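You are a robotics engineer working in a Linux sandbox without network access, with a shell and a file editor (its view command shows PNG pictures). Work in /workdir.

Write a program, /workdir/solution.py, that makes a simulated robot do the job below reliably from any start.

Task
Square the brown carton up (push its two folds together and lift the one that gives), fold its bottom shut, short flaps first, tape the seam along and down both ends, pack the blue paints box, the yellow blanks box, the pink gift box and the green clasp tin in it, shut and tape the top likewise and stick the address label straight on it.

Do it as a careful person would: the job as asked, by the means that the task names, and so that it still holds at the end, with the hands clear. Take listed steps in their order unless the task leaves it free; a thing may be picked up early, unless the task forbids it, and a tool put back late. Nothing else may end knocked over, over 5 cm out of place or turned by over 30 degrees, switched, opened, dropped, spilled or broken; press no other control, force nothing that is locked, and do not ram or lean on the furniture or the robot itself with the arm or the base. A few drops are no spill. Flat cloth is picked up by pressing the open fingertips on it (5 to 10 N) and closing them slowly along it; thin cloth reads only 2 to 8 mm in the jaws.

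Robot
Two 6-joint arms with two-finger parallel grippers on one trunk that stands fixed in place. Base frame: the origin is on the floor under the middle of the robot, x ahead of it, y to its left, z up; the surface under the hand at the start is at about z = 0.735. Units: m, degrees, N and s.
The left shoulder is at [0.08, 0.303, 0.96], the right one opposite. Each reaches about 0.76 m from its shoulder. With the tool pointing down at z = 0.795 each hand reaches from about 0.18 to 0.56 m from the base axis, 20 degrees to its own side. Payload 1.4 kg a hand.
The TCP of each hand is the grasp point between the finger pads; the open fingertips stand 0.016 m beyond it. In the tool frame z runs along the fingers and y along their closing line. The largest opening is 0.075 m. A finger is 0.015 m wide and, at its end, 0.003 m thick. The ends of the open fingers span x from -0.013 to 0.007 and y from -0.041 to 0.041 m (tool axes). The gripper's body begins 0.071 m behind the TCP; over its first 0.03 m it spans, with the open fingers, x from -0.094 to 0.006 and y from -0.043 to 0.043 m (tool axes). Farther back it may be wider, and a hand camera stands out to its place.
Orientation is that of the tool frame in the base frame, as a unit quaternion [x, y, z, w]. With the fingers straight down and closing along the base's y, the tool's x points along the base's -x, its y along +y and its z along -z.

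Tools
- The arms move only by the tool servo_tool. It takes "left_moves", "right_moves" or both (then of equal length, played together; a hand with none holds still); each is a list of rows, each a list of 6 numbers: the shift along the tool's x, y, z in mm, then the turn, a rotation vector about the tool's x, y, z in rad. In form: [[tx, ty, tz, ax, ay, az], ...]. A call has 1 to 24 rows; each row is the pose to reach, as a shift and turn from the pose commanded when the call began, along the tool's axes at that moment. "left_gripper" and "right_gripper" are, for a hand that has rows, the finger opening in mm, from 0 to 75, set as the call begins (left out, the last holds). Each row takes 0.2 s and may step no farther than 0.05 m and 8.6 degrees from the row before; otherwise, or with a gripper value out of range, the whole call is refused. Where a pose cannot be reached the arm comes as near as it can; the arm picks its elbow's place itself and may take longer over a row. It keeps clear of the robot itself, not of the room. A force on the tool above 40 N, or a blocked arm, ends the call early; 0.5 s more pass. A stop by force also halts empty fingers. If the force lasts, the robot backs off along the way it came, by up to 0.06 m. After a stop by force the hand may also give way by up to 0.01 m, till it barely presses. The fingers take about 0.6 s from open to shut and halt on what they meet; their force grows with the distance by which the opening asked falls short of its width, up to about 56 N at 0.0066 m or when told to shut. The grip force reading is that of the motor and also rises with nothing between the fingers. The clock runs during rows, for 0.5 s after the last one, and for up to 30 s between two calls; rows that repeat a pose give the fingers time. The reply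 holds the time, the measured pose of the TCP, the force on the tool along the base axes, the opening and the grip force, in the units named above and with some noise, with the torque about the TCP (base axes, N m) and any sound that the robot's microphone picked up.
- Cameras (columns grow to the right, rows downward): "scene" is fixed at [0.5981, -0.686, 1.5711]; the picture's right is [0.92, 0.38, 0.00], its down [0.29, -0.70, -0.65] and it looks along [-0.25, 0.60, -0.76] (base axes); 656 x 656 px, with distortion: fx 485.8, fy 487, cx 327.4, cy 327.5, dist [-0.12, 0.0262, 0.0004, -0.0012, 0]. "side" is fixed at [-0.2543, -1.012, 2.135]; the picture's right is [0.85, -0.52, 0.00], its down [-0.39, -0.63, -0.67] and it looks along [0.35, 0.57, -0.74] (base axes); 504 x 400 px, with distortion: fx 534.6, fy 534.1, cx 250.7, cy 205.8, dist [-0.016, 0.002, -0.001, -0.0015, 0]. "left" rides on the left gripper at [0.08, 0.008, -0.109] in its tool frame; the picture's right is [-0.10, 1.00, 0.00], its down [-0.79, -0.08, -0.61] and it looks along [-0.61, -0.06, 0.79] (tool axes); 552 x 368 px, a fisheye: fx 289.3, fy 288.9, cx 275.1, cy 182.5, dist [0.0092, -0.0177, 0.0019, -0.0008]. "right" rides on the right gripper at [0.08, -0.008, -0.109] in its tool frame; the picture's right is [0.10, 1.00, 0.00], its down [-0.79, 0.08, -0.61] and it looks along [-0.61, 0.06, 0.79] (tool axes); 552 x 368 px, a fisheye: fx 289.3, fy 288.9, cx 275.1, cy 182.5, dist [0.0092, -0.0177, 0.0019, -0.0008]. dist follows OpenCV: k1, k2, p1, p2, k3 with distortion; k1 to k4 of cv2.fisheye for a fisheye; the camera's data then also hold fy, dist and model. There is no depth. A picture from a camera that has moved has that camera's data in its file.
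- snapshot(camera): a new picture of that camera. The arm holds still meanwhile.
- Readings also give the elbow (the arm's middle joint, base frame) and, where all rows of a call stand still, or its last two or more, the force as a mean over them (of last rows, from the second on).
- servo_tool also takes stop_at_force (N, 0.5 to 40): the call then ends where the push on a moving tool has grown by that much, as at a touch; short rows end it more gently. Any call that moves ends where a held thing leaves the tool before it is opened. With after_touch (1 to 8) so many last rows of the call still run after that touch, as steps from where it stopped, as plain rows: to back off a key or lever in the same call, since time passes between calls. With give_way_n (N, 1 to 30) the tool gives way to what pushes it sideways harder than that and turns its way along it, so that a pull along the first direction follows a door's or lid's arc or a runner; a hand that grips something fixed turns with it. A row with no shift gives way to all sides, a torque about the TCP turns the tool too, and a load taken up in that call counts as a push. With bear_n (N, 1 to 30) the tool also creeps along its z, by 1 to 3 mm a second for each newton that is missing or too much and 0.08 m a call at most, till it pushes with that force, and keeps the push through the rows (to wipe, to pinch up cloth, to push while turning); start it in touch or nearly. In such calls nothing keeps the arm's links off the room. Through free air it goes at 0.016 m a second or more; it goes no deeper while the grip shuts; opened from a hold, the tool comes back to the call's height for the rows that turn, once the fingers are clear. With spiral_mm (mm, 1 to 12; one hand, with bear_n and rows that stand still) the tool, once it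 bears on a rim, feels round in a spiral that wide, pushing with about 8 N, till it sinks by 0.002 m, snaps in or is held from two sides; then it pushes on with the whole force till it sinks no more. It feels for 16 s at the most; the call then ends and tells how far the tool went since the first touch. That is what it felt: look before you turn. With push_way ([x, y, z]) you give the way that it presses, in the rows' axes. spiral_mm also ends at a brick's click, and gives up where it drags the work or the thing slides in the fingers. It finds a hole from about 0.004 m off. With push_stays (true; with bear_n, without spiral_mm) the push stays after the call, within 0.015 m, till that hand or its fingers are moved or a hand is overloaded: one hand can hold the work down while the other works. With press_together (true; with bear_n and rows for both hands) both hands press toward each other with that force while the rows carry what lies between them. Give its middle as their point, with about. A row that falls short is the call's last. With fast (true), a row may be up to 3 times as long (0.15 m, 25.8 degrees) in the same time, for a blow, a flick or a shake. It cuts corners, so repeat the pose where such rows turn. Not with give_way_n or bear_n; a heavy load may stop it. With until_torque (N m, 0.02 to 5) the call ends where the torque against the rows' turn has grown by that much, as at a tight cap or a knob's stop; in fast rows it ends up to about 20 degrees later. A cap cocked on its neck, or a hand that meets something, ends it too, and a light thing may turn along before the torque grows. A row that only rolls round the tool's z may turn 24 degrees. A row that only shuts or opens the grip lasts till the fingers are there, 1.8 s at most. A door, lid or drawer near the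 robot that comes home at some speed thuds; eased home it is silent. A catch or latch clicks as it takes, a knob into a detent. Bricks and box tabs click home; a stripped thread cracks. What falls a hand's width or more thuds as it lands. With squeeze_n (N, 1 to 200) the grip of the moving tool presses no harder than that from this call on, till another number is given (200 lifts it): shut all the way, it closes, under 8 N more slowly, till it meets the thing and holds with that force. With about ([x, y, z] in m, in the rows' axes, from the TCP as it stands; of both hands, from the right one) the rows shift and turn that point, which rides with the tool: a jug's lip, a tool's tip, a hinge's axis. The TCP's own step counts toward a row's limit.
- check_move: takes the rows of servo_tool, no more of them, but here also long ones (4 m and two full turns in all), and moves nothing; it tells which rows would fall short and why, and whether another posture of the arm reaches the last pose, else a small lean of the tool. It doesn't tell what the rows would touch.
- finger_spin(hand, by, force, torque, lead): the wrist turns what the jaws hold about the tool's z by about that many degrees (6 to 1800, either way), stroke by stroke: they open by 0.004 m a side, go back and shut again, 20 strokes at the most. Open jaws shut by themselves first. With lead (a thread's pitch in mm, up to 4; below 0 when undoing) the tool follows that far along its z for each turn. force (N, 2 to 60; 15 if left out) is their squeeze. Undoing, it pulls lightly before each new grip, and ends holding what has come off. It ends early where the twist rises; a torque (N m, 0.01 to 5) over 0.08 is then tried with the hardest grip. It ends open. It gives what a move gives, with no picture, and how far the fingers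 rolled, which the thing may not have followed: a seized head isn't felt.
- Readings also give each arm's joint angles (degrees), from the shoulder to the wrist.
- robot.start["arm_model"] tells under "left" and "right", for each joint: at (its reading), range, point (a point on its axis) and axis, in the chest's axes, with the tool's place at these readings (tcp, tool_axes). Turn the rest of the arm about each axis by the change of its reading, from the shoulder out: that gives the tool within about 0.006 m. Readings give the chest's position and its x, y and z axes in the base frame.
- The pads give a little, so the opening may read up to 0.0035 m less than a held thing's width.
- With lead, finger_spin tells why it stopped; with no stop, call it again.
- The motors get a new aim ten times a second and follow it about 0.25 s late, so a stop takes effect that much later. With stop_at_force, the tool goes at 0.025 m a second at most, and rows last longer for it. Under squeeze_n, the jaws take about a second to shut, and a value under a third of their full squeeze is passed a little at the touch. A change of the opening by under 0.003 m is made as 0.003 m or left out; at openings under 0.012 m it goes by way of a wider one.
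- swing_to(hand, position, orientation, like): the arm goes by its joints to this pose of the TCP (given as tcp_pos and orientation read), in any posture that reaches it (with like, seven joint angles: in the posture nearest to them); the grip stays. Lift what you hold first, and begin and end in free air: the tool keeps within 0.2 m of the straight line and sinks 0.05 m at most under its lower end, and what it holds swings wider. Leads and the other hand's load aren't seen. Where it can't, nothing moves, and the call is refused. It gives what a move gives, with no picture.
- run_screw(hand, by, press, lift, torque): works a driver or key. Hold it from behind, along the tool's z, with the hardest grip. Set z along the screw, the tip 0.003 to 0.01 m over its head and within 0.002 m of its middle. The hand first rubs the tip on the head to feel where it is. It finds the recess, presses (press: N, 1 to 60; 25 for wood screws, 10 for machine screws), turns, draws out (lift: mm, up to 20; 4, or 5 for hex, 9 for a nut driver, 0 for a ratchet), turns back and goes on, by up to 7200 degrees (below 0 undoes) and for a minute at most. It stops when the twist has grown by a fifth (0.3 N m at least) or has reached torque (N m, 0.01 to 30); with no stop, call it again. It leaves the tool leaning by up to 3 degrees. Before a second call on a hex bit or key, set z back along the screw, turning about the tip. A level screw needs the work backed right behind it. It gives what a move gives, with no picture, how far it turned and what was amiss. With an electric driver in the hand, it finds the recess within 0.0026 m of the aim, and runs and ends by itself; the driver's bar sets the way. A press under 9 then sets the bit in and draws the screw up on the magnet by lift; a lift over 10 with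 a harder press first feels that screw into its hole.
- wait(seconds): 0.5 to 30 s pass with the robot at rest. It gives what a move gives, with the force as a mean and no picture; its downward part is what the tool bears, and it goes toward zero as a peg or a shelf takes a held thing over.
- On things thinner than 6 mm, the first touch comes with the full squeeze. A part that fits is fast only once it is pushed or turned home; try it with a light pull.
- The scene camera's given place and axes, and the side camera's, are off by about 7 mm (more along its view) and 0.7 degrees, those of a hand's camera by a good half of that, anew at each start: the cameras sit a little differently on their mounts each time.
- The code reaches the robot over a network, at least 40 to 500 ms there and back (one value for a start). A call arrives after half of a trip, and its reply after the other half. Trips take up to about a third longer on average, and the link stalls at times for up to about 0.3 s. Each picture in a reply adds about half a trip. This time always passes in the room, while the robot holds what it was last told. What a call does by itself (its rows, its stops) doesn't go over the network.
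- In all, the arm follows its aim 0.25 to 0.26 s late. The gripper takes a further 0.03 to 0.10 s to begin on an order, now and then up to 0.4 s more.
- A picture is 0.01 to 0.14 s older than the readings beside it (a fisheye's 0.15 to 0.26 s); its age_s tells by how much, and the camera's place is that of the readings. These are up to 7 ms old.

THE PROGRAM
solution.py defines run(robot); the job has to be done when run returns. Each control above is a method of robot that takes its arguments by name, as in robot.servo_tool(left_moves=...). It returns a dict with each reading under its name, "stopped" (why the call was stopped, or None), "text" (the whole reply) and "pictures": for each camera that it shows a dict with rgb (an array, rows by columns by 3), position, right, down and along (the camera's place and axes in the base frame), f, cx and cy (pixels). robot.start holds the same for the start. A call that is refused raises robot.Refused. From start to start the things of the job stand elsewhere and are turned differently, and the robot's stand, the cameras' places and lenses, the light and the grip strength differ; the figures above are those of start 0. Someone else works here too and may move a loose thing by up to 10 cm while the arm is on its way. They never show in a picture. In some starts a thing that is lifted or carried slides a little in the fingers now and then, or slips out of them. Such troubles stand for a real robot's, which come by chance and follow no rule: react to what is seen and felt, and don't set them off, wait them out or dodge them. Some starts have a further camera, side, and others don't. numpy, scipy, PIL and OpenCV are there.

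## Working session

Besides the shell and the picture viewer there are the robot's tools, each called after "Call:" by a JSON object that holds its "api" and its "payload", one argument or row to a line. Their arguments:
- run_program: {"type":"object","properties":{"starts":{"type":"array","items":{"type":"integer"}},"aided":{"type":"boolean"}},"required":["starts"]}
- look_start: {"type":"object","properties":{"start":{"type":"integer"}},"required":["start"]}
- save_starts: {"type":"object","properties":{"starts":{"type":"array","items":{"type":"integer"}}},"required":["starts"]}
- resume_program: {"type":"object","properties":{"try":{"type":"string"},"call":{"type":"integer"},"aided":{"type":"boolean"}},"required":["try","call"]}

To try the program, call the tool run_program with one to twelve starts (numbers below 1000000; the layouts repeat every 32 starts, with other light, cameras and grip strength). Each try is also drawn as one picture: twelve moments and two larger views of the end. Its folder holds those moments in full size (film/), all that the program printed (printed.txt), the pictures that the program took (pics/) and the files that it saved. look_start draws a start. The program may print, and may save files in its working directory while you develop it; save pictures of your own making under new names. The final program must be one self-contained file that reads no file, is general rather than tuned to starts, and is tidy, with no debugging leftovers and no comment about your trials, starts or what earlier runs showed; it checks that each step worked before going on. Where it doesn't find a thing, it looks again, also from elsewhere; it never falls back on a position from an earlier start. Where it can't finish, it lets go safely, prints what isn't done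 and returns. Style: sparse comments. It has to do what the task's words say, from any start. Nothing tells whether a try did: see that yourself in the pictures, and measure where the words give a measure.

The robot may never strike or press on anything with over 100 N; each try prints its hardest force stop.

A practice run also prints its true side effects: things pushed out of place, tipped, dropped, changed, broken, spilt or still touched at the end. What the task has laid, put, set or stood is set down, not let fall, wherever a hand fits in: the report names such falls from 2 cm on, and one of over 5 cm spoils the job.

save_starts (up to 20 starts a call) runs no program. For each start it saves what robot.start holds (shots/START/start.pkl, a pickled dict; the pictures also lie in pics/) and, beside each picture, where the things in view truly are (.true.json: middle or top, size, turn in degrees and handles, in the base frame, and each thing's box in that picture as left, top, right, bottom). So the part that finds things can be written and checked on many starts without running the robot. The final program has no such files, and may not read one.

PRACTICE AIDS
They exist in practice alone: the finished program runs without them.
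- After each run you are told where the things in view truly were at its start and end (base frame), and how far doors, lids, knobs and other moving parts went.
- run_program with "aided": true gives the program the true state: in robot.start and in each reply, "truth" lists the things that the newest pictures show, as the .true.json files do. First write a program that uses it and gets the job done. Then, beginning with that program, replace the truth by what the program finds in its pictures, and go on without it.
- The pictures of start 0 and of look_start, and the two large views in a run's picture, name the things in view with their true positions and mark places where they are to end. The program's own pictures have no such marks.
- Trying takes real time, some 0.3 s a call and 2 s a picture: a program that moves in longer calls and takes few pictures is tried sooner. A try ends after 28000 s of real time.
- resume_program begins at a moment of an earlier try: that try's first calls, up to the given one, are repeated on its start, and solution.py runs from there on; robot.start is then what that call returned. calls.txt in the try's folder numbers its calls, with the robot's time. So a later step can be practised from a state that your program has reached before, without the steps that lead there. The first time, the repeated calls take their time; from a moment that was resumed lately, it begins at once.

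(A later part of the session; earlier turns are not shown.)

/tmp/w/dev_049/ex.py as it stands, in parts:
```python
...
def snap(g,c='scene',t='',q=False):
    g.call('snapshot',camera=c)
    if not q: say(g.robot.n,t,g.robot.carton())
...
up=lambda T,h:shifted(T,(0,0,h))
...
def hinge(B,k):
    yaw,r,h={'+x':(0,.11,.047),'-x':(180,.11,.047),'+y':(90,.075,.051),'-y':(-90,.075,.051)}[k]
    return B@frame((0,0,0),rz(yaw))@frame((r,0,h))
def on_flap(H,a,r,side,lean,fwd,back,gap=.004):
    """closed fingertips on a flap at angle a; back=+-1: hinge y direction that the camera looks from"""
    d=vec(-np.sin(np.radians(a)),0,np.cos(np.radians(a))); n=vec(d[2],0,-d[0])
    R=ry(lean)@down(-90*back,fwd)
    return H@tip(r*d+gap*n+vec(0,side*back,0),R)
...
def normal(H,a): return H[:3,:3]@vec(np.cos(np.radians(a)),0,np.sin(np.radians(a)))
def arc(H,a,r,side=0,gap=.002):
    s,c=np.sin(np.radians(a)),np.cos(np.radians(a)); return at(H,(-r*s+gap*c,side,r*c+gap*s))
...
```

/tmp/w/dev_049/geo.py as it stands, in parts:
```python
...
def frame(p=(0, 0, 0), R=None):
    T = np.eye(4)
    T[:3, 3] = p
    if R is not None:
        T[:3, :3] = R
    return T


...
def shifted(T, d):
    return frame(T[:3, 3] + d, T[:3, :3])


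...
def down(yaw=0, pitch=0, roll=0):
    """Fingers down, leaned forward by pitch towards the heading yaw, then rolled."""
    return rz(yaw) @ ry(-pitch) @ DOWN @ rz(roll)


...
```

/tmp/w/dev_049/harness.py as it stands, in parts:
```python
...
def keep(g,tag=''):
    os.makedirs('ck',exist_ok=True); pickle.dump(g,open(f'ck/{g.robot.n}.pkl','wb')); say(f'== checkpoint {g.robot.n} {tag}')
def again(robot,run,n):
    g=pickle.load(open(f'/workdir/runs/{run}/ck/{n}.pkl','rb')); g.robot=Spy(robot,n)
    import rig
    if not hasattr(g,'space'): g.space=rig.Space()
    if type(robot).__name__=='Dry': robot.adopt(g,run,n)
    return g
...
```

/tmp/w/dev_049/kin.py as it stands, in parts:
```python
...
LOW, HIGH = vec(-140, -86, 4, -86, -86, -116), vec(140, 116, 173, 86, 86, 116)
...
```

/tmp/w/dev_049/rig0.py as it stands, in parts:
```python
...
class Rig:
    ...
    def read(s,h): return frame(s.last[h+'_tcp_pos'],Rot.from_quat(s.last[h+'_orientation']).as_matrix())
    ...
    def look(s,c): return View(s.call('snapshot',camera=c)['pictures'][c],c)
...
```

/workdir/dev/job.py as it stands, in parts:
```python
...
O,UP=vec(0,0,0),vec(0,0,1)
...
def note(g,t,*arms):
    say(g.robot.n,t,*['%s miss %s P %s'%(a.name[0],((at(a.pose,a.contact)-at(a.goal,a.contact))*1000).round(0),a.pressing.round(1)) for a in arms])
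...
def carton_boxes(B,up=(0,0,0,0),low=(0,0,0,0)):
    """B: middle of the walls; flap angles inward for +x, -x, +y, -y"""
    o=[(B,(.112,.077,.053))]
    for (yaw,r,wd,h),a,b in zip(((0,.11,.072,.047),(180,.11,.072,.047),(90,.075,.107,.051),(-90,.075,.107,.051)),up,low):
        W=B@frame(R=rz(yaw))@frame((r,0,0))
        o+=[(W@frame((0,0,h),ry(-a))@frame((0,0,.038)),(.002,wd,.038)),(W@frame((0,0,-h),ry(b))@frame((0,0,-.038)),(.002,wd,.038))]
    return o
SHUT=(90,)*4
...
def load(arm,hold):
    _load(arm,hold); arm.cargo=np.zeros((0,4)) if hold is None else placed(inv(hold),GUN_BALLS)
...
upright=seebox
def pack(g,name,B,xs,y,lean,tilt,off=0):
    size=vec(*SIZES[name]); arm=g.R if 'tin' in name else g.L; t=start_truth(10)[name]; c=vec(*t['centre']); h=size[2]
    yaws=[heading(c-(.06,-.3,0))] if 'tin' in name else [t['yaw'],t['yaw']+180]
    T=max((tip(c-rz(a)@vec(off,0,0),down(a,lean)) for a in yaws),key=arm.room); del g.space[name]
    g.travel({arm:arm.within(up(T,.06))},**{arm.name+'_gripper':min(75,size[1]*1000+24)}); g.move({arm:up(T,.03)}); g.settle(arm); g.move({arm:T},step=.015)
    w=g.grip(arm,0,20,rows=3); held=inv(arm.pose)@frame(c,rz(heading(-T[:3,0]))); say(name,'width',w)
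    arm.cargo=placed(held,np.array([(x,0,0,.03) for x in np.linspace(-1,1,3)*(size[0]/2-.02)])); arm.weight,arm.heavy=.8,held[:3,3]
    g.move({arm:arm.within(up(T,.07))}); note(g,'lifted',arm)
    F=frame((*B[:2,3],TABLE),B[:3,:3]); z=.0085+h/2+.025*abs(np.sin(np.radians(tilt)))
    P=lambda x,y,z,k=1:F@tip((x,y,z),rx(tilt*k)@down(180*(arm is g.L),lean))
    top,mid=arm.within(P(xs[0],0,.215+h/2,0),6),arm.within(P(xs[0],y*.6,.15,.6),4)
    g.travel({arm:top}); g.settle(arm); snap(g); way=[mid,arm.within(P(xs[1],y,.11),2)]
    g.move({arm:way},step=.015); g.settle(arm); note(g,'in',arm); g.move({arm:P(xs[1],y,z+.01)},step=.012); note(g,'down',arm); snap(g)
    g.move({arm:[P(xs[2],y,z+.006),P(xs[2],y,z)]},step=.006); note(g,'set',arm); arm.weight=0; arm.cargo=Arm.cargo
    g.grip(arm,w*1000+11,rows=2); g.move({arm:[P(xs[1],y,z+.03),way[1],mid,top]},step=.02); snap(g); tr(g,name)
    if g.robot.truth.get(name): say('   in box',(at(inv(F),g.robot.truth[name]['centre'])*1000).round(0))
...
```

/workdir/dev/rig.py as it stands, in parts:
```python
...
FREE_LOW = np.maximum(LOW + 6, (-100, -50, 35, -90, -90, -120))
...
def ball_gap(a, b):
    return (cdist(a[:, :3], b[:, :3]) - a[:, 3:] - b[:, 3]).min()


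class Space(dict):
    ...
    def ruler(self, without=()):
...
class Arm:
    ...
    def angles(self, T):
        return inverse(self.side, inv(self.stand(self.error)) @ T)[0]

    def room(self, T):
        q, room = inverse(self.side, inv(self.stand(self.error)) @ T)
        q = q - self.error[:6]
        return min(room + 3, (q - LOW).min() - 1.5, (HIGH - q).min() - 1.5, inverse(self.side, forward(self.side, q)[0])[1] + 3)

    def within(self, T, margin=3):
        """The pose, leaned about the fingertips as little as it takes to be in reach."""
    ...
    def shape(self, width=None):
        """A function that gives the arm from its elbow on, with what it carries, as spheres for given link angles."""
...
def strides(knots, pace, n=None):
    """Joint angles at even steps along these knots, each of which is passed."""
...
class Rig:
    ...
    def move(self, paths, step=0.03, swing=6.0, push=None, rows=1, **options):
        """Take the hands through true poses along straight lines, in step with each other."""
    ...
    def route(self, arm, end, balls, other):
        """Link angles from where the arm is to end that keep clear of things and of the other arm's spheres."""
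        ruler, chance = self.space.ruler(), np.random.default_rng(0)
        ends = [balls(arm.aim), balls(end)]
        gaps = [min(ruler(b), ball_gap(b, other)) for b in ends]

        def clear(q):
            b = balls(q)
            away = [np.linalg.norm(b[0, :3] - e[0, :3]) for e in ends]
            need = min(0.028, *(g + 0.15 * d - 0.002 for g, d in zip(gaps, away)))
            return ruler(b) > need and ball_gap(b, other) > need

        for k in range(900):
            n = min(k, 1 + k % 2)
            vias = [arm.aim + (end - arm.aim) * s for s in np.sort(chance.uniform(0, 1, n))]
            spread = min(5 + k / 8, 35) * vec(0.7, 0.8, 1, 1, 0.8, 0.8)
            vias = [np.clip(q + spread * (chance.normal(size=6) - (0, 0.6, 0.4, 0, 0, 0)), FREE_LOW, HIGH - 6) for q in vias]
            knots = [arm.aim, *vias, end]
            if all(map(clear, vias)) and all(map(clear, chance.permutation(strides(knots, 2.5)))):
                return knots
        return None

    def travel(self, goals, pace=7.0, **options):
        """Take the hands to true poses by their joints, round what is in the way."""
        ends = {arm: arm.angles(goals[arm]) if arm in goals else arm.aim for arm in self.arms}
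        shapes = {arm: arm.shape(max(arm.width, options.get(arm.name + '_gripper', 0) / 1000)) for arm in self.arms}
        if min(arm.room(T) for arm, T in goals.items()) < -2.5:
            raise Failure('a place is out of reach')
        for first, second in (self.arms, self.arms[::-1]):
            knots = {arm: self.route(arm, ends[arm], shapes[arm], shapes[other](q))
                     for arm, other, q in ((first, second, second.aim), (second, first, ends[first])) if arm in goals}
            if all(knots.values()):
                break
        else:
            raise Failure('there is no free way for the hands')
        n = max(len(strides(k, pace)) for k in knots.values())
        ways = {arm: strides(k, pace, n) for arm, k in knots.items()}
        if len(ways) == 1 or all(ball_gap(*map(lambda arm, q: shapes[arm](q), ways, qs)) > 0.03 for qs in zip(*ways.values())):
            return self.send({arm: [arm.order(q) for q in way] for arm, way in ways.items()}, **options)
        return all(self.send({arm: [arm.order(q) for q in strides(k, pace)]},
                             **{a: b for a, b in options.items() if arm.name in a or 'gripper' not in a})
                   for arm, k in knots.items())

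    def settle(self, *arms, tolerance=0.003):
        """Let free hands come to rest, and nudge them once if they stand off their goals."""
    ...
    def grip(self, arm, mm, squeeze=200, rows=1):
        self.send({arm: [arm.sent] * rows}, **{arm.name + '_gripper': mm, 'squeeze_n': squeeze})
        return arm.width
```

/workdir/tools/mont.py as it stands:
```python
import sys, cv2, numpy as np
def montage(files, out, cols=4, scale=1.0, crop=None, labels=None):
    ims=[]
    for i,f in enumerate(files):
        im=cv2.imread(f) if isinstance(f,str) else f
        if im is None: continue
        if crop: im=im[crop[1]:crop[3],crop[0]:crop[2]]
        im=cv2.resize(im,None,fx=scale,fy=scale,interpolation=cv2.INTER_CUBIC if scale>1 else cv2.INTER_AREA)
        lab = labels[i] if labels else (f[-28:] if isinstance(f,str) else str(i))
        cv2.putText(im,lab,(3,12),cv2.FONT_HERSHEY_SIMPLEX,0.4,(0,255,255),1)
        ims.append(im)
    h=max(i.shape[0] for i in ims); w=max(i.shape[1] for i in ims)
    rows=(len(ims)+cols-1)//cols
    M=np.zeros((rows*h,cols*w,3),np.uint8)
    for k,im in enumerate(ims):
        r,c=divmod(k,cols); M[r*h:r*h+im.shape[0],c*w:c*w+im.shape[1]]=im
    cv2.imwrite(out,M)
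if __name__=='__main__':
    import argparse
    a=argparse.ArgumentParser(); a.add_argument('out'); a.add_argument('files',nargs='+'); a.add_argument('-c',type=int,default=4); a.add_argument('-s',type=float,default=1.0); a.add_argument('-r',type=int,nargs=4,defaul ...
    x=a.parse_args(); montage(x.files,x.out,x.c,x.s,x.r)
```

View /workdir/v/a.png

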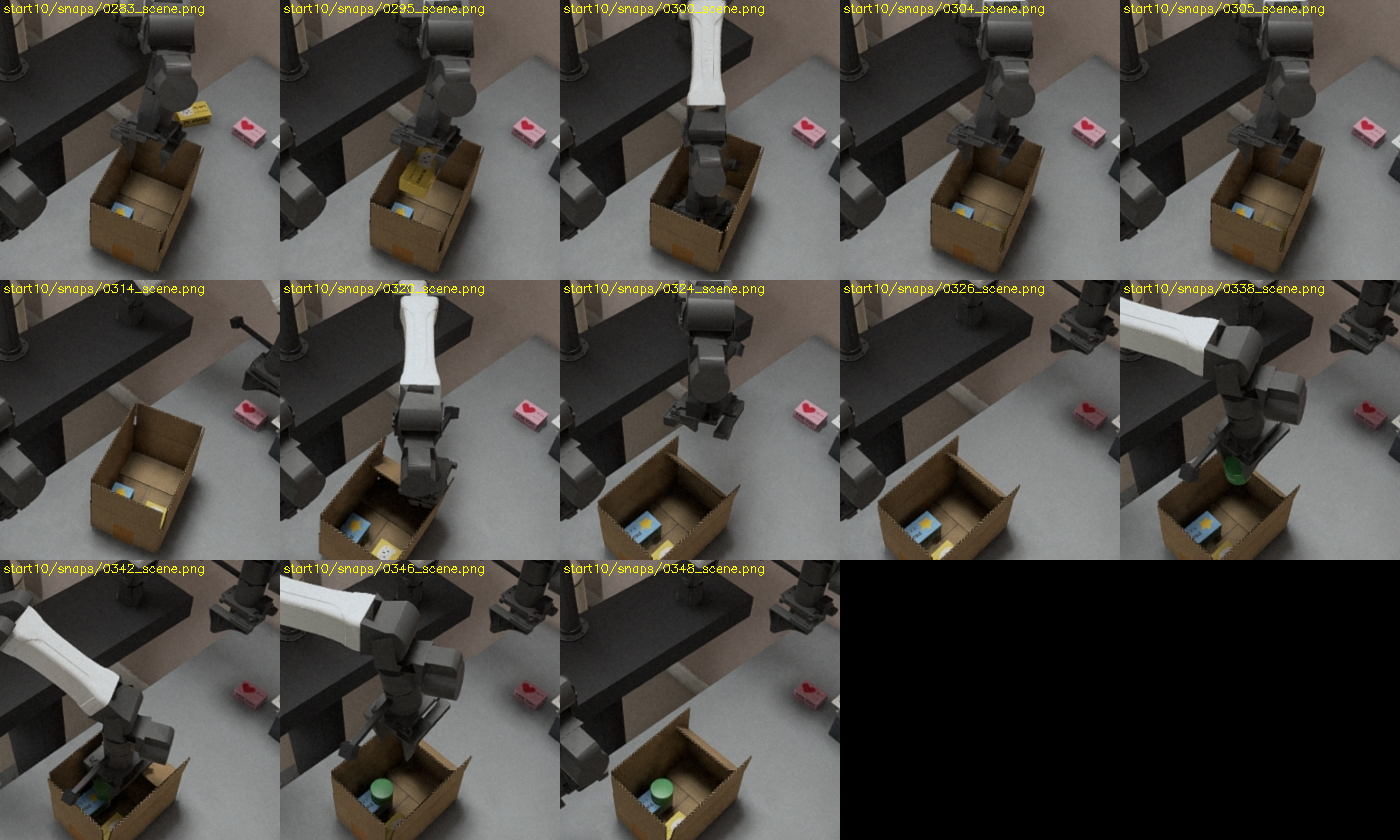

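```bash
cd /workdir && python3 - <<'E'
s=open('dev/job.py').read()
s=s.replace("T=max((tip(c-rz(a)@vec(off,0,0),down(a,lean)) for a in yaws),key=arm.room); del g.space[name]","deep=h/2-.008-.01*abs(np.sin(np.radians(lean))); T=max((tip(c-rz(a)@vec(off,0,deep),down(a,lean)) for a in yaws),key=arm.room); del g.space[name]")
s=s.replace("w=g.grip(arm,0,20,rows=3)","w=g.grip(arm,0,25,rows=6)").replace("z=.0085+h/2+.025*abs","z=.0085+h/2-deep+.025*abs")
s=s.replace("g.travel({arm:top}); g.settle(arm); snap(g); way","assert g.travel({arm:top}); g.settle(arm); snap(g); way")
s+='''
def shut_short(g,B,limit):
    L,R=g.arms; HS={L:hinge(B,'+x'),R:hinge(B,'-x')}
    def short(a,gap=.003,r=None):
        o={}
        for k in g.arms:
            b=min(a,limit) if k is R else a
            o[k]=on_flap(HS[k],b,r or np.interp(b,(45,120,150),(.06,.05,.058)),.025,np.interp(b,(130,150,172),(25,8,-10)),5*(k is R),k.side,gap)
        return o
    P=short(0,.025); g.travel({k:k.within(up(P[k],.03)) for k in g.arms},left_gripper=0,right_gripper=0); g.move({k:k.within(P[k]) for k in g.arms}); g.settle(L,R)
    for aa,F in (((0,15,30,45),2),((60,75,90),2.5),((105,120,135),3),((150,),4.5),((172,),4.5)):
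        Q=[short(a) for a in aa]; a=aa[-1]
        g.move({k:[k.within(q[k],0) for q in Q] for k in g.arms},step=.01,push={L:-F*normal(HS[L],a),R:-F*normal(HS[R],min(a,limit))*(1+.3*(a>limit))}); note(g,a,L,R); snap(g)
    g.move(short(110,r=.05),step=.015,push={L:O,R:O}); g.move({a:a.within(T) for a,T in short(80,.085,.03).items()}); snap(g)
def shut_long(g,look):
    L,R=g.arms; B=look(g); H={R:hinge(B,'+y'),L:hinge(B,'-y')}; Y=B[:3,1]; g.space['carton']=carton_boxes(B,(70,70,0,0))
    def near(a,gap=.002,r=.06): return tip(arc(H[R],a,r,.012,gap),H[R][:3,:3]@down(180,np.interp(a,(0,90),(70,45))))
    def far(a,tw,w=0,gap=0,r=.05,lean=55): return tip(arc(H[L],a,r,.068,gap),B[:3,:3]@rx(-tw)@down(180,lean),(-.003,w/2,.016))
    press=lambda z:B@tip((-.065,.02,z),down(0,45))
    g.travel({L:up(far(0,0),.06),R:press(.11)},left_gripper=50,right_gripper=0); g.settle(L,R)
    g.move({L:far(0,0),R:press(.042)},step=.012,push={R:-UP*2}); g.move({L:L.goal},rows=3,left_gripper=0); note(g,'pinch',L,R); snap(g)
    g.move({L:[far(b,b+3) for b in range(10,51,10)]+[far(38,38)]},step=.008,swing=5,push={L:-UP*3}); note(g,'twist',L,R); snap(g)
    g.move({R:press(.075)@frame((0,0,-.07))},push={R:O}); g.space['carton']=carton_boxes(B,(90,90,0,38))
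    g.travel({R:near(0,.025)},right_gripper=70); snap(g); g.move({R:near(0)},step=.008)
    for F in (4,6,8,10):
        g.move({R:near(18),L:L.goal},rows=2,push={R:-Y*F-UP,L:Y*F-UP*2}); note(g,F,L,R); snap(g)
        if ((L.pose-L.goal)[:3,3]-(R.pose-R.goal)[:3,3])@Y>.003: break
    for a in (40,65,90):
        f=-normal(H[R],a)*3; g.move({R:near(a,r=.055),L:L.goal},step=.008,push={R:f,L:-Y*(f@Y)-UP}); note(g,a,L,R); snap(g)
    g.move({R:R.goal,L:L.goal},rows=2,push={R:-UP*12,L:O}); L.contact=vec(-.003,.025,.016)
    g.move({L:far(35,0,.05,.002,.057)},swing=5,left_gripper=50); B=look(g); H[L]=hinge(B,'-y')
    for a,F in ((55,4),(72,6.5),(90,8.5)):
        g.move({L:far(a,0,.05,.002,.06)},step=.008,push={L:-normal(H[L],a)*F}); note(g,a,L,R); snap(g)
    L.contact=TIP; B=look(g); hold=lambda lean:tip(at(B,(.07,0,.053)),B[:3,:3]@down(180,lean))
    g.move({L:hold(55)},rows=3,push={L:-UP*12}); g.move({R:R.goal,L:hold(50)},rows=3,push={L:-UP*16,R:O})
    g.move({R:shifted(R.goal,(-.02,-.10,.06))}); g.move({L:hold(30)},rows=3,push={L:-UP*16}); note(g,'hold',L); snap(g); g.space['carton']=carton_boxes(B,SHUT,SHUT)
'''
open('dev/job.py','w').write(s)
E
cat > solution.py <<'E'
import sys; sys.path.insert(0,'/workdir/dev')
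from job import *
@guarded
def run(robot):
    g=again(robot,'052_start10',304); L,R=g.arms
    for name,a in (('pink gift box',((0,.003,.0),-.037,-4,-15,.015)),('green clasp tin',((.025,.028,.022),.028,10,6))):
        B=upright(g); g.space['carton']=carton_boxes(B,low=SHUT); pack(g,name,B,*a); keep(g)
        if 'pink' in name: g.travel({L:frame((.33,.33,.95),down(0))})
    B=upright(g); shut_short(g,B,130); keep(g); shut_long(g,seebox); keep(g)
E
UP=1 python3 tools/dry.py | tail -8
```

```text
  File "/workdir/dev/job.py", line 148, in shut_long
    g.travel({R:near(0,.025)},right_gripper=70); snap(g); g.move({R:near(0)},step=.008)
    ~~~~~~~~^^^^^^^^^^^^^^^^^^^^^^^^^^^^^^^^^^^
  File "/workdir/dev/rig.py", line 273, in travel
    raise Failure('there is no free way for the hands')
rig.Failure: there is no free way for the hands

dry seconds 92.60000000000001
```

```bash
cd /workdir && cat >> dev/job.py <<'E'
def why(g,goals,**w):
    for a,T in goals.items():
        o=[k for k in g.arms if k is not a][0]; sh=a.shape(w.get(a.name))
        for t,q in (('from',a.aim),('to',a.angles(T))):
            b=sh(q); say(a.name,t,q.round(0),'room',round(a.room(T)),'space %.3f other %.3f'%(g.space.ruler()(b),ball_gap(b,o.shape()(o.aim))))
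E
sed -i 's/    g.travel({R:near(0,.025)},right_gripper=70)/    why(g,{R:near(0,.025)},right=.07); g.travel({R:near(0,.025)},right_gripper=70)/' dev/job.py; UP=1 python3 tools/dry.py >/dev/null; grep -a "^right" /tmp/dry/log.txt
```

```text
right from [  15.   39.   72.   77.   45. -100.] room 16 space 0.015 other 0.176
right to [ 61.  -2. 156. -38. -36.  17.] room 16 space 0.020 other 0.079
```

```bash
cd /workdir && python3 - <<'E'
s=open('dev/rig.py').read()
a=s.index("        for k in range(900):"); b=s.index("    def travel(self")
s=s[:a]+'''        def free(a, b):
            return clear(b) and all(map(clear, chance.permutation(strides([a, b], 2.5))))

        def nearest(tree, q):
            return min(tree, key=lambda branch: np.abs(branch[-1] - q).sum())

        trees, knots = ([[arm.aim]], [[end]]), [arm.aim, end] if free(arm.aim, end) else None
        for k in range(2500):
            if knots:
                break
            spread = min(15 + k / 10, 45) * vec(0.7, 0.8, 1, 1, 0.8, 0.8)
            q = arm.aim + (end - arm.aim) * chance.uniform(-0.1, 1.1) + spread * (chance.normal(size=6) - (0, 0.6, 0.4, 0, 0, 0))
            q = np.clip(q, FREE_LOW, HIGH - 6)
            branch = nearest(trees[k % 2], q)
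            q = branch[-1] + (q - branch[-1]) * min(1, chance.uniform(5, 30) / np.abs(q - branch[-1]).max())
            if free(branch[-1], q):
                trees[k % 2].append(branch + [q])
                across = nearest(trees[1 - k % 2], q)
                if free(q, across[-1]):
                    knots = (branch + [q] + across[::-1])[::1 - 2 * (k % 2)]
        for _ in range(40 if knots and len(knots) > 2 else 0):
            i, j = np.sort(chance.choice(len(knots) - 1, 2, replace=False))
            a, b = (knots[n] + (knots[n + 1] - knots[n]) * np.clip(chance.uniform(-0.5, 1.5), 0, 1) for n in (i, j))
            if free(a, b):
                knots = knots[:i + 1] + [a, b] + knots[j + 1:]
                knots = [q for q, last in zip(knots, [None] + knots) if last is None or np.abs(q - last).max() > 1e-6]
            if len(knots) == 2:
                break
        return knots

'''+s[b:]
open('dev/rig.py','w').write(s)
E
time UP=1 python3 tools/dry.py | tail -3; grep -a "travel" /tmp/dry/trace.txt | cut -c1-60
```

```text
dry seconds 110.4
306 306 pack/travel l 12 ok q [11. 40. 89. 55.  1.  8.] dq [
312 312 pack/travel l 14 ok q [-42.  44.  45.  78.   3.  26.
323 323 travel l 10 ok q [  4.  10. 100.  70.   0.   4.] dq 
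325 325 pack/travel r 6 ok q [-20.  24. 115.  32.  -0.  -0.]
331 332 pack/travel r 17 ok q [ 46.  41.  49.  77.  10. -66.
344 344 shut_short/travel l 13 ok q [-17.   7. 111.  46. -19
344 344 shut_short/travel r 13 ok q [15. 41. 64. 74. 26. -5.
361 361 shut_long/travel l 16 ok q [-14.  15. 106.  20. -42.
361 361 shut_long/travel r 16 ok q [ 21.  37.  79.  66.  46.
369 369 shut_long/travel r 22 ok q [ 61.  -2. 156. -38. -36.
real	0m1.668s
user	0m1.805s
sys	0m0.064s
```

Call:
{"api": "resume_program", "payload": {
  "try": "052_start10",
  "call": 304,
  "aided": true
}}

```text
start 10: the program ran to its end; ended at 579 s after 98 calls; force stops 0; side effects: order back top is still touched; order front top is still touched; picture: runs/053_start10/film.png
truly, at the start (base frame, m): brown carton middle [0.423, 0.124, 0.737], turned -90.0 degrees; blue paints box middle [0.332, 0.482, 0.754], turned -51.0 degrees; brown carton inside top [0.378, 0.124, 0.813], turned -90.0 degrees; yellow blanks box middle [0.291, 0.311, 0.752], turned 64.0 degrees; pink gift box middle [0.424, 0.381, 0.749], turned 3.0 degrees; green clasp tin middle [0.391, -0.422, 0.752], turned -113.0 degrees; address label middle [0.558, 0.384, 0.81], turned -90.0 degrees; brown carton back bottom flap middle [0.334, -0.026, 0.746], turned to 0.0 degrees (shut 90.0, open 0.0); brown carton back wall middle [0.423, -0.026, 0.746], turned to 178.0 degrees (shut 90.0, open 0.0); brown carton right wall middle [0.423, -0.061, 0.739], turned to 2.0 degrees (shut 90.0, open 0.0); brown carton front bottom flap middle [0.334, 0.124, 0.737], turned to 0.0 degrees (shut 90.0, open 0.0); brown carton left bottom flap middle [0.338, 0.159, 0.743], turned to 0.0 degrees (shut 90.0, open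 0.0); brown carton back top flap middle [0.512, -0.026, 0.746], turned to 0.0 degrees (shut 90.0, open 0.0); brown carton left wall middle [0.423, 0.159, 0.743], turned to 2.0 degrees (shut 90.0, open 0.0); red tape gun middle [0.446, -0.252, 0.764], turned 2.0 degrees; brown carton front top flap middle [0.512, 0.124, 0.737], turned to 0.0 degrees (shut 90.0, open 0.0)
truly, at the end (base frame, m): brown carton middle [0.503, 0.033, 0.787], turned -63.0 degrees; blue paints box middle [0.42, -0.071, 0.761], turned -63.0 degrees; yellow blanks box middle [0.498, -0.044, 0.759], turned -65.0 degrees; pink gift box middle [0.473, 0.016, 0.773], turned -67.0 degrees; green clasp tin middle [0.401, 0.01, 0.758], turned 25.0 degrees; address label middle [0.558, 0.385, 0.81], turned -91.0 degrees; brown carton left top flap middle [0.4, 0.066, 0.832], turned to 93.9 degrees (shut 90.0, open 0.0); brown carton back top flap middle [0.398, -0.015, 0.838], turned to 90.5 degrees (shut 90.0, open 0.0); brown carton left wall middle [0.384, 0.1, 0.787], turned to 91.4 degrees (shut 90.0, open 0.0); brown carton front top flap middle [0.469, 0.016, 0.838], turned to 90.3 degrees (shut 90.0, open 0.0); brown carton left bottom flap middle [0.4, 0.066, 0.74], turned to 89.7 degrees (shut 90.0, open 0.0); brown carton back wall middle [0.364, -0.032, 0.787], turned to 88.6 degrees (shut 90.0, open 0.0); brown carton right top flap middle [0.467, -0.065, 0.833], turned to 91.6 degrees (shut 90.0, open 0.0); brown carton back bottom flap middle [0.398, -0.015, 0.737], turned to 90.0 degrees (shut 90.0, open 0.0); brown carton front bottom flap middle [0.469, 0.016, 0.737], turned to 90.0 degrees (shut 90.0, open 0.0); brown carton right wall middle [0.483, -0.1, 0.787], turned to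 91.4 degrees (shut 90.0, open 0.0)
truly, parts that move: brown carton back bottom flap turns from 90 (shut) to 0 (open) degrees: 0 at the start, 0 to 90.5 on the way, 90 at the end; brown carton back wall turns from 90 (shut) to 0 (open) degrees: 178 at the start, 88.6 to 178 on the way, 88.6 at the end; brown carton right wall turns from 90 (shut) to 0 (open) degrees: 2 at the start, 2 to 91.4 on the way, 91.4 at the end; brown carton front bottom flap turns from 90 (shut) to 0 (open) degrees: 0 at the start, 0 to 90.3 on the way, 90 at the end; brown carton left bottom flap turns from 90 (shut) to 0 (open) degrees: 0 at the start, 0 to 94.3 on the way, 89.7 at the end; brown carton back top flap turns from 90 (shut) to 0 (open) degrees: 0 at the start, -0.2 to 90.5 on the way, 90.5 at the end; brown carton left wall turns from 90 (shut) to 0 (open) degrees: 2 at the start, 2 to 91.4 on the way, 91.4 at the end; brown carton front top flap turns from 90 (shut) to 0 (open) degrees: 0 at the start, -1.3 to 90.4 on the way, 90.3 at the end
```

```bash
cd /workdir && sed -E 's/ (bbfk|fbf|lbf|rbf|lw|rw|bwk)=[0-9.]*//g' runs/053_start10/log.txt | cut -c1-170; python3 tools/mont.py v/a.png $(ls runs/053_start10/snaps/*.png | tail -20) -c 5 -s 1.0 -r 240 140 520 420
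```

```text
305  C[0.498, 0.036, 0.787] y-66 t90
pink gift box width 0.0488
311 lifted l miss [5. 3. 3.] P [-0.7 -0.5 -1.7]
315  C[0.498, 0.036, 0.787] y-66 t90
317 in l miss [-1.  1.  2.] P [0.  0.1 0.2]
318 down l miss [-0.  3. 22.] P [ 1.6 -0.1 -6.4]
319  C[0.498, 0.036, 0.787] y-66 t90
320 set l miss [-1.  8. 29.] P [ 2.  -0.9 -7.2]
323  C[0.505, 0.025, 0.787] y-66 t90
323 pink gift box {'centre': [0.473, 0.01, 0.774], 'size': [0.07, 0.05, 0.028], 'yaw': -71.0, 'tilt': 47, 'foot_top_z': [0.739, 0.809], 'n': 323}
   in box [-14. -42.  39.]
== checkpoint 323 
325  C[0.505, 0.025, 0.787] y-66 t90
green clasp tin width 0.0457
331 lifted r miss [ 4. -4.  3.] P [-0.1  0.4 -1.7]
336  C[0.505, 0.025, 0.787] y-66 t90
338 in r miss [ 0.  1. -1.] P [ 0.2  0.1 -2. ]
339 down r miss [-2. -1. -0.] P [ 0.2  0.2 -0.7]
340  C[0.505, 0.025, 0.787] y-66 t90
  [341] servo_tool None ['the right forearm leant on something, up to 4 N']
341 set r miss [2. 9. 3.] P [ 0.1 -1.3 -0.8]
344  C[0.505, 0.025, 0.787] y-66 t90
344 green clasp tin {'centre': [0.401, 0.007, 0.758], 'size': [0.047, 0.047, 0.034], 'yaw': 23.0, 'tilt': 6, 'foot_top_z': [0.738, 0.777], 'n': 344}
   in box [26. 27. 23.]
== checkpoint 344 
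345  C[0.505, 0.025, 0.787] y-66 t90
350 45 l miss [-5.  7. -3.] P [ 1.4 -3.2 -2.4] r miss [ 0. -5.  0.] P [-0.6  2.6 -2.2]
351  C[0.505, 0.025, 0.787] y-66 t90 ltf=46.5 rtf=40.6
352 90 l miss [-4.  5. -2.] P [ 0.6 -1.  -2.9] r miss [-3.  0.  3.] P [ 0.8  0.6 -4.1]
353  C[0.505, 0.025, 0.787] y-66 t90 ltf=91.3 rtf=86.7
354 135 l miss [0. 2. 0.] P [-1.1  1.8 -1.3] r miss [-2. -3. -2.] P [ 1.4 -1.2 -4.3]
355  C[0.505, 0.025, 0.787] y-66 t90 ltf=133.8 rtf=132.9
356 150 l miss [-5. 10. -6.] P [-1.3  2.8  2.4] r miss [-2. -4. -3.] P [ 1.9 -2.2 -5.4]
357  C[0.505, 0.025, 0.787] y-66 t90 ltf=156.6 rtf=134.1
358 172 l miss [-3.  3.  1.] P [-1.2  3.4  0.6] r miss [-2. -4. -3.] P [ 1.9 -2.2 -5.4]
359  C[0.505, 0.025, 0.787] y-66 t90 ltf=172 rtf=134.1
362  C[0.505, 0.026, 0.787] y-66 t90 ltf=94 rtf=77.9
== checkpoint 362 
363  C[0.505, 0.026, 0.787] y-66 t90 ltf=94 rtf=77.9
367 pinch l miss [1. 0. 1.] P [ 0.3 -0.6 -0.9] r miss [-3.  3. -1.] P [ 0.3 -1.3 -0.3]
368  C[0.504, 0.026, 0.787] y-66 t90 ltf=93.9 rtf=107.7
369 twist l miss [2. 0. 3.] P [ 1.3 -1.  -4.6] r miss [-4.  4. -2.] P [ 0.4 -1.6 -0. ]
370  C[0.503, 0.026, 0.787] y-66 t90 ftf=37.2 ltf=93.9 rtf=108.4
right from [  13.   45.   63.   85.   45. -106.] room 13 space 0.015 other 0.176
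right to [ 55.  -4. 159. -41. -28.  13.] room 13 space 0.020 other 0.079
374  C[0.503, 0.026, 0.787] y-65 t90 ftf=36.7 ltf=93.9 rtf=87.4
376 4 l miss [3. 1. 4.] P [-3.  -2.7 -3. ] r miss [-2.  4.  3.] P [ 8.2  3.4 -3.6]
377  C[0.506, 0.032, 0.787] y-65 t90 btfk=17 ftf=36.8 ltf=93.9 rtf=87.4
378 6 l miss [2. 1. 3.] P [-4.9 -3.2 -2.9] r miss [-1.  4.  3.] P [ 7.1  2.8 -1.4]
379  C[0.506, 0.032, 0.787] y-64 t90 btfk=18.5 ftf=36.8 ltf=93.9 rtf=87.4
380 8 l miss [ 1. -0.  3.] P [-6.9 -3.7 -2.7] r miss [5. 5. 9.] P [4.5 1.7 0.5]
381  C[0.506, 0.032, 0.787] y-64 t90 btfk=21.7 ftf=36.8 ltf=93.9 rtf=87.4
382 40 l miss [3. 2. 4.] P [-1.7 -2.  -1.8] r miss [ 6.  9. 19.] P [ 6.   2.9 -6.4]
383  C[0.506, 0.032, 0.787] y-64 t90 btfk=39 ftf=36.7 ltf=93.9 rtf=87.4
384 65 l miss [3. 2. 4.] P [-0.6 -1.6 -1.9] r miss [ 7. 11. 16.] P [ 3.1  1.1 -6.1]
385  C[0.506, 0.032, 0.787] y-64 t90 btfk=62.5 ftf=36.6 ltf=93.9 rtf=87.4
386 90 l miss [4. 2. 5.] P [ 0.8 -1.5 -2.1] r miss [ 8. 12. 14.] P [-0.1 -0.9 -4.6]
387  C[0.506, 0.032, 0.787] y-64 t90 btfk=86.9 ftf=36.4 ltf=93.9 rtf=89.4
390  C[0.506, 0.032, 0.787] y-64 t90 btfk=90.4 ftf=25.8 ltf=93.9 rtf=90.7
391 55 l miss [10.  1. 10.] P [-2.9 -1.4 -4. ] r miss [5. 3. 6.] P [  0.3   0.4 -12.4]
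392  C[0.503, 0.033, 0.787] y-63 t90 btfk=90.4 ftf=42.6 ltf=93.9 rtf=90.7
393 72 l miss [ 5. -1.  4.] P [-2.9  0.  -5.8] r miss [5. 3. 6.] P [  0.3   0.4 -12.5]
394  C[0.503, 0.033, 0.787] y-63 t90 btfk=90.4 ftf=71.5 ltf=93.9 rtf=90.7
395 90 l miss [ 4. -1.  6.] P [-0.3  0.1 -9.6] r miss [5. 3. 5.] P [  0.3   0.4 -12.5]
396  C[0.503, 0.033, 0.787] y-63 t90 btfk=90.5 ftf=90.4 ltf=93.9 rtf=91.4
397  C[0.503, 0.033, 0.787] y-63 t90 btfk=90.5 ftf=90.4 ltf=93.9 rtf=91.4
401 hold l miss [ 3. -7.  2.] P [  0.9   0.3 -15.1]
402  C[0.503, 0.033, 0.787] y-63 t90 btfk=90.5 ftf=90.3 ltf=93.9 rtf=91.6
== checkpoint 402 
real time 191
```

View /workdir/v/a.png

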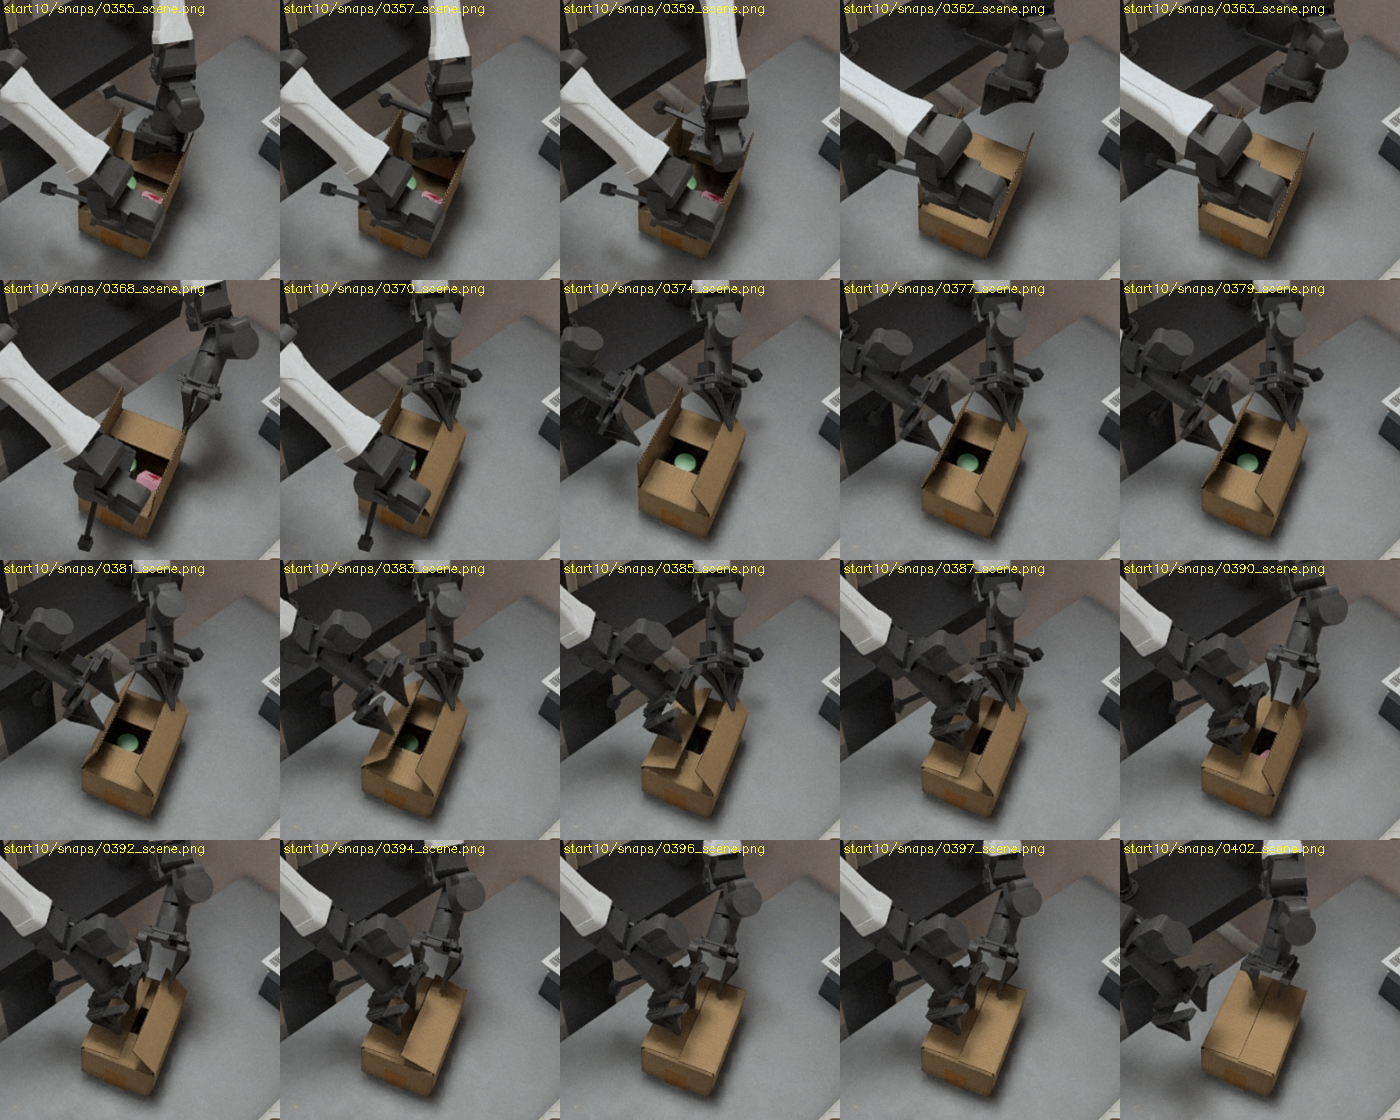

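```bash
cd /workdir && cat runs/046_start10/solution.py | tail -12; cat > /tmp/w/l1.py <<'E'
import sys; sys.path.insert(0,'/workdir/dev')
from job import *
g=pickle.load(open('runs/053_start10/ck/402.pkl','rb')); L,R=g.arms
for roll in (90,-90):
  for pitch in (10,20,30):
    print(roll,pitch,'pick',[int(L.room(tip(vec(*start_truth(s)['address label']['centre'])-rz(start_truth(s)['address label']['yaw']+90)@vec(.045,0,0),down(start_truth(s)['address label']['yaw']+90,90-pitch,roll)))) for s in range(32) if 'address label' in start_truth(s)])
    print('   lay',[[int(L.room(tip(vec(.43,0,.845)+rz(s)@vec(.045,y,0),down(s-180,90-pitch,roll)))) for y in (.03,-.03)] for s in (100,112,125,140)])
E
python3 /tmp/w/l1.py; python3 tools/mont.py v/a.png runs/053_start10/snaps/0402_scene.png shots/10/pics/000_left.png -c 2 -s 1
```

```text
    hold=lambda h:tip(at(B,(.07,0,.053+h)),B[:3,:3]@down(180,30))
    g.move({L:L.within(up(L.goal,.03)),R:frame((.33,-.25,.98),down(0,20))}); g.travel({L:hold(.04)},left_gripper=50); g.move({L:hold(0)},step=.012); g.move({L:hold(0)},rows=2,push={L:-UP*12})
    G=frame((0.546,-0.41,0.764),rz(-85)); s=heading(B[:3,0])
    say(take_gun(g,G,REVERSED)); g.move({R:up(R.goal,.1)}); g.travel({R:gun_at(at(B,(-.19,0,.1)),s,120)@REVERSED}); keep(g)
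    B=seebox(g); tape_pass(g,B,0,False); snap(g); keep(g)
    G=frame((0.55,-0.40,0.764),rz(-82))
    g.move({R:gun_at(at(B,(-.2,0,.11)),s,115)@REVERSED})
    g.travel({R:up(G@REVERSED,.17)}); g.move({R:up(G@REVERSED,.07)}); lay_gun(g,G,REVERSED); tr(g,'red tape gun')
    g.move({L:L.goal},rows=2,push={L:O}); g.move({R:frame((.40,-.25,.98),down(0,20)),L:L.within(shifted(L.goal,B[:3,0]*.09+UP*.03))})
    B=seebox(g); keep(g); c=B[:3,3]
    roll(g,c,heading(B[:3,0]),True,vec(.45,0,0)); tr(g,'brown carton'); keep(g)
    roll(g,vec(.45,0,0),heading(B[:3,0]),False,vec(.45,0,0)); tr(g,'brown carton'); keep(g)
90 10 pick [-5, 7, -6, 4, 21, -6, 5, -2, -1, -6, -17, 13, -31, -17, 0, -5, -12, 4, 19, -4, -17, 0, -5, -17, -13, -31, -16, -15, 12, -6, 4, 23]
   lay [[2, 0], [-12, 0], [-17, -11], [-12, -15]]
90 20 pick [13, 17, 13, 24, 22, 16, 8, 17, 18, 13, 4, 35, -7, 4, 19, -21, 7, 20, 26, 15, 3, 18, 13, 4, 8, -7, 5, 5, 34, 13, 18, 38]
   lay [[-8, -13], [5, 0], [7, 11], [11, 9]]
90 30 pick [22, 16, 25, 34, 22, 32, 3, 29, 29, 20, 16, 47, 14, 16, 23, -29, 23, 21, 29, 15, 21, 18, 21, 16, 4, 14, 12, 15, 41, 17, 17, 43]
   lay [[-15, -22], [0, -5], [14, 7], [23, 21]]
-90 10 pick [-4, 12, -8, -2, 29, -20, 16, -7, -5, -3, -10, 0, -21, -10, 0, 13, -12, 5, 15, 1, -15, 2, -4, -10, 0, -21, -6, -7, -4, -1, 8, 8]
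   lay [[19, 16], [4, 16], [-8, 0], [-15, -12]]
-90 20 pick [14, 31, 11, 17, 30, 2, 37, 12, 14, 15, 10, 14, 2, 10, 19, 20, 8, 24, 25, 21, 6, 21, 15, 10, 23, 2, 14, 13, 8, 18, 27, 10]
   lay [[25, 22], [30, 33], [16, 25], [9, 12]]
-90 30 pick [33, 38, 30, 21, 30, 16, 50, 26, 26, 35, 31, 9, 20, 31, 31, 29, 30, 33, 24, 40, 27, 36, 34, 31, 40, 20, 34, 34, 2, 38, 37, 4]
   lay [[33, 31], [35, 39], [26, 34], [21, 23]]
```

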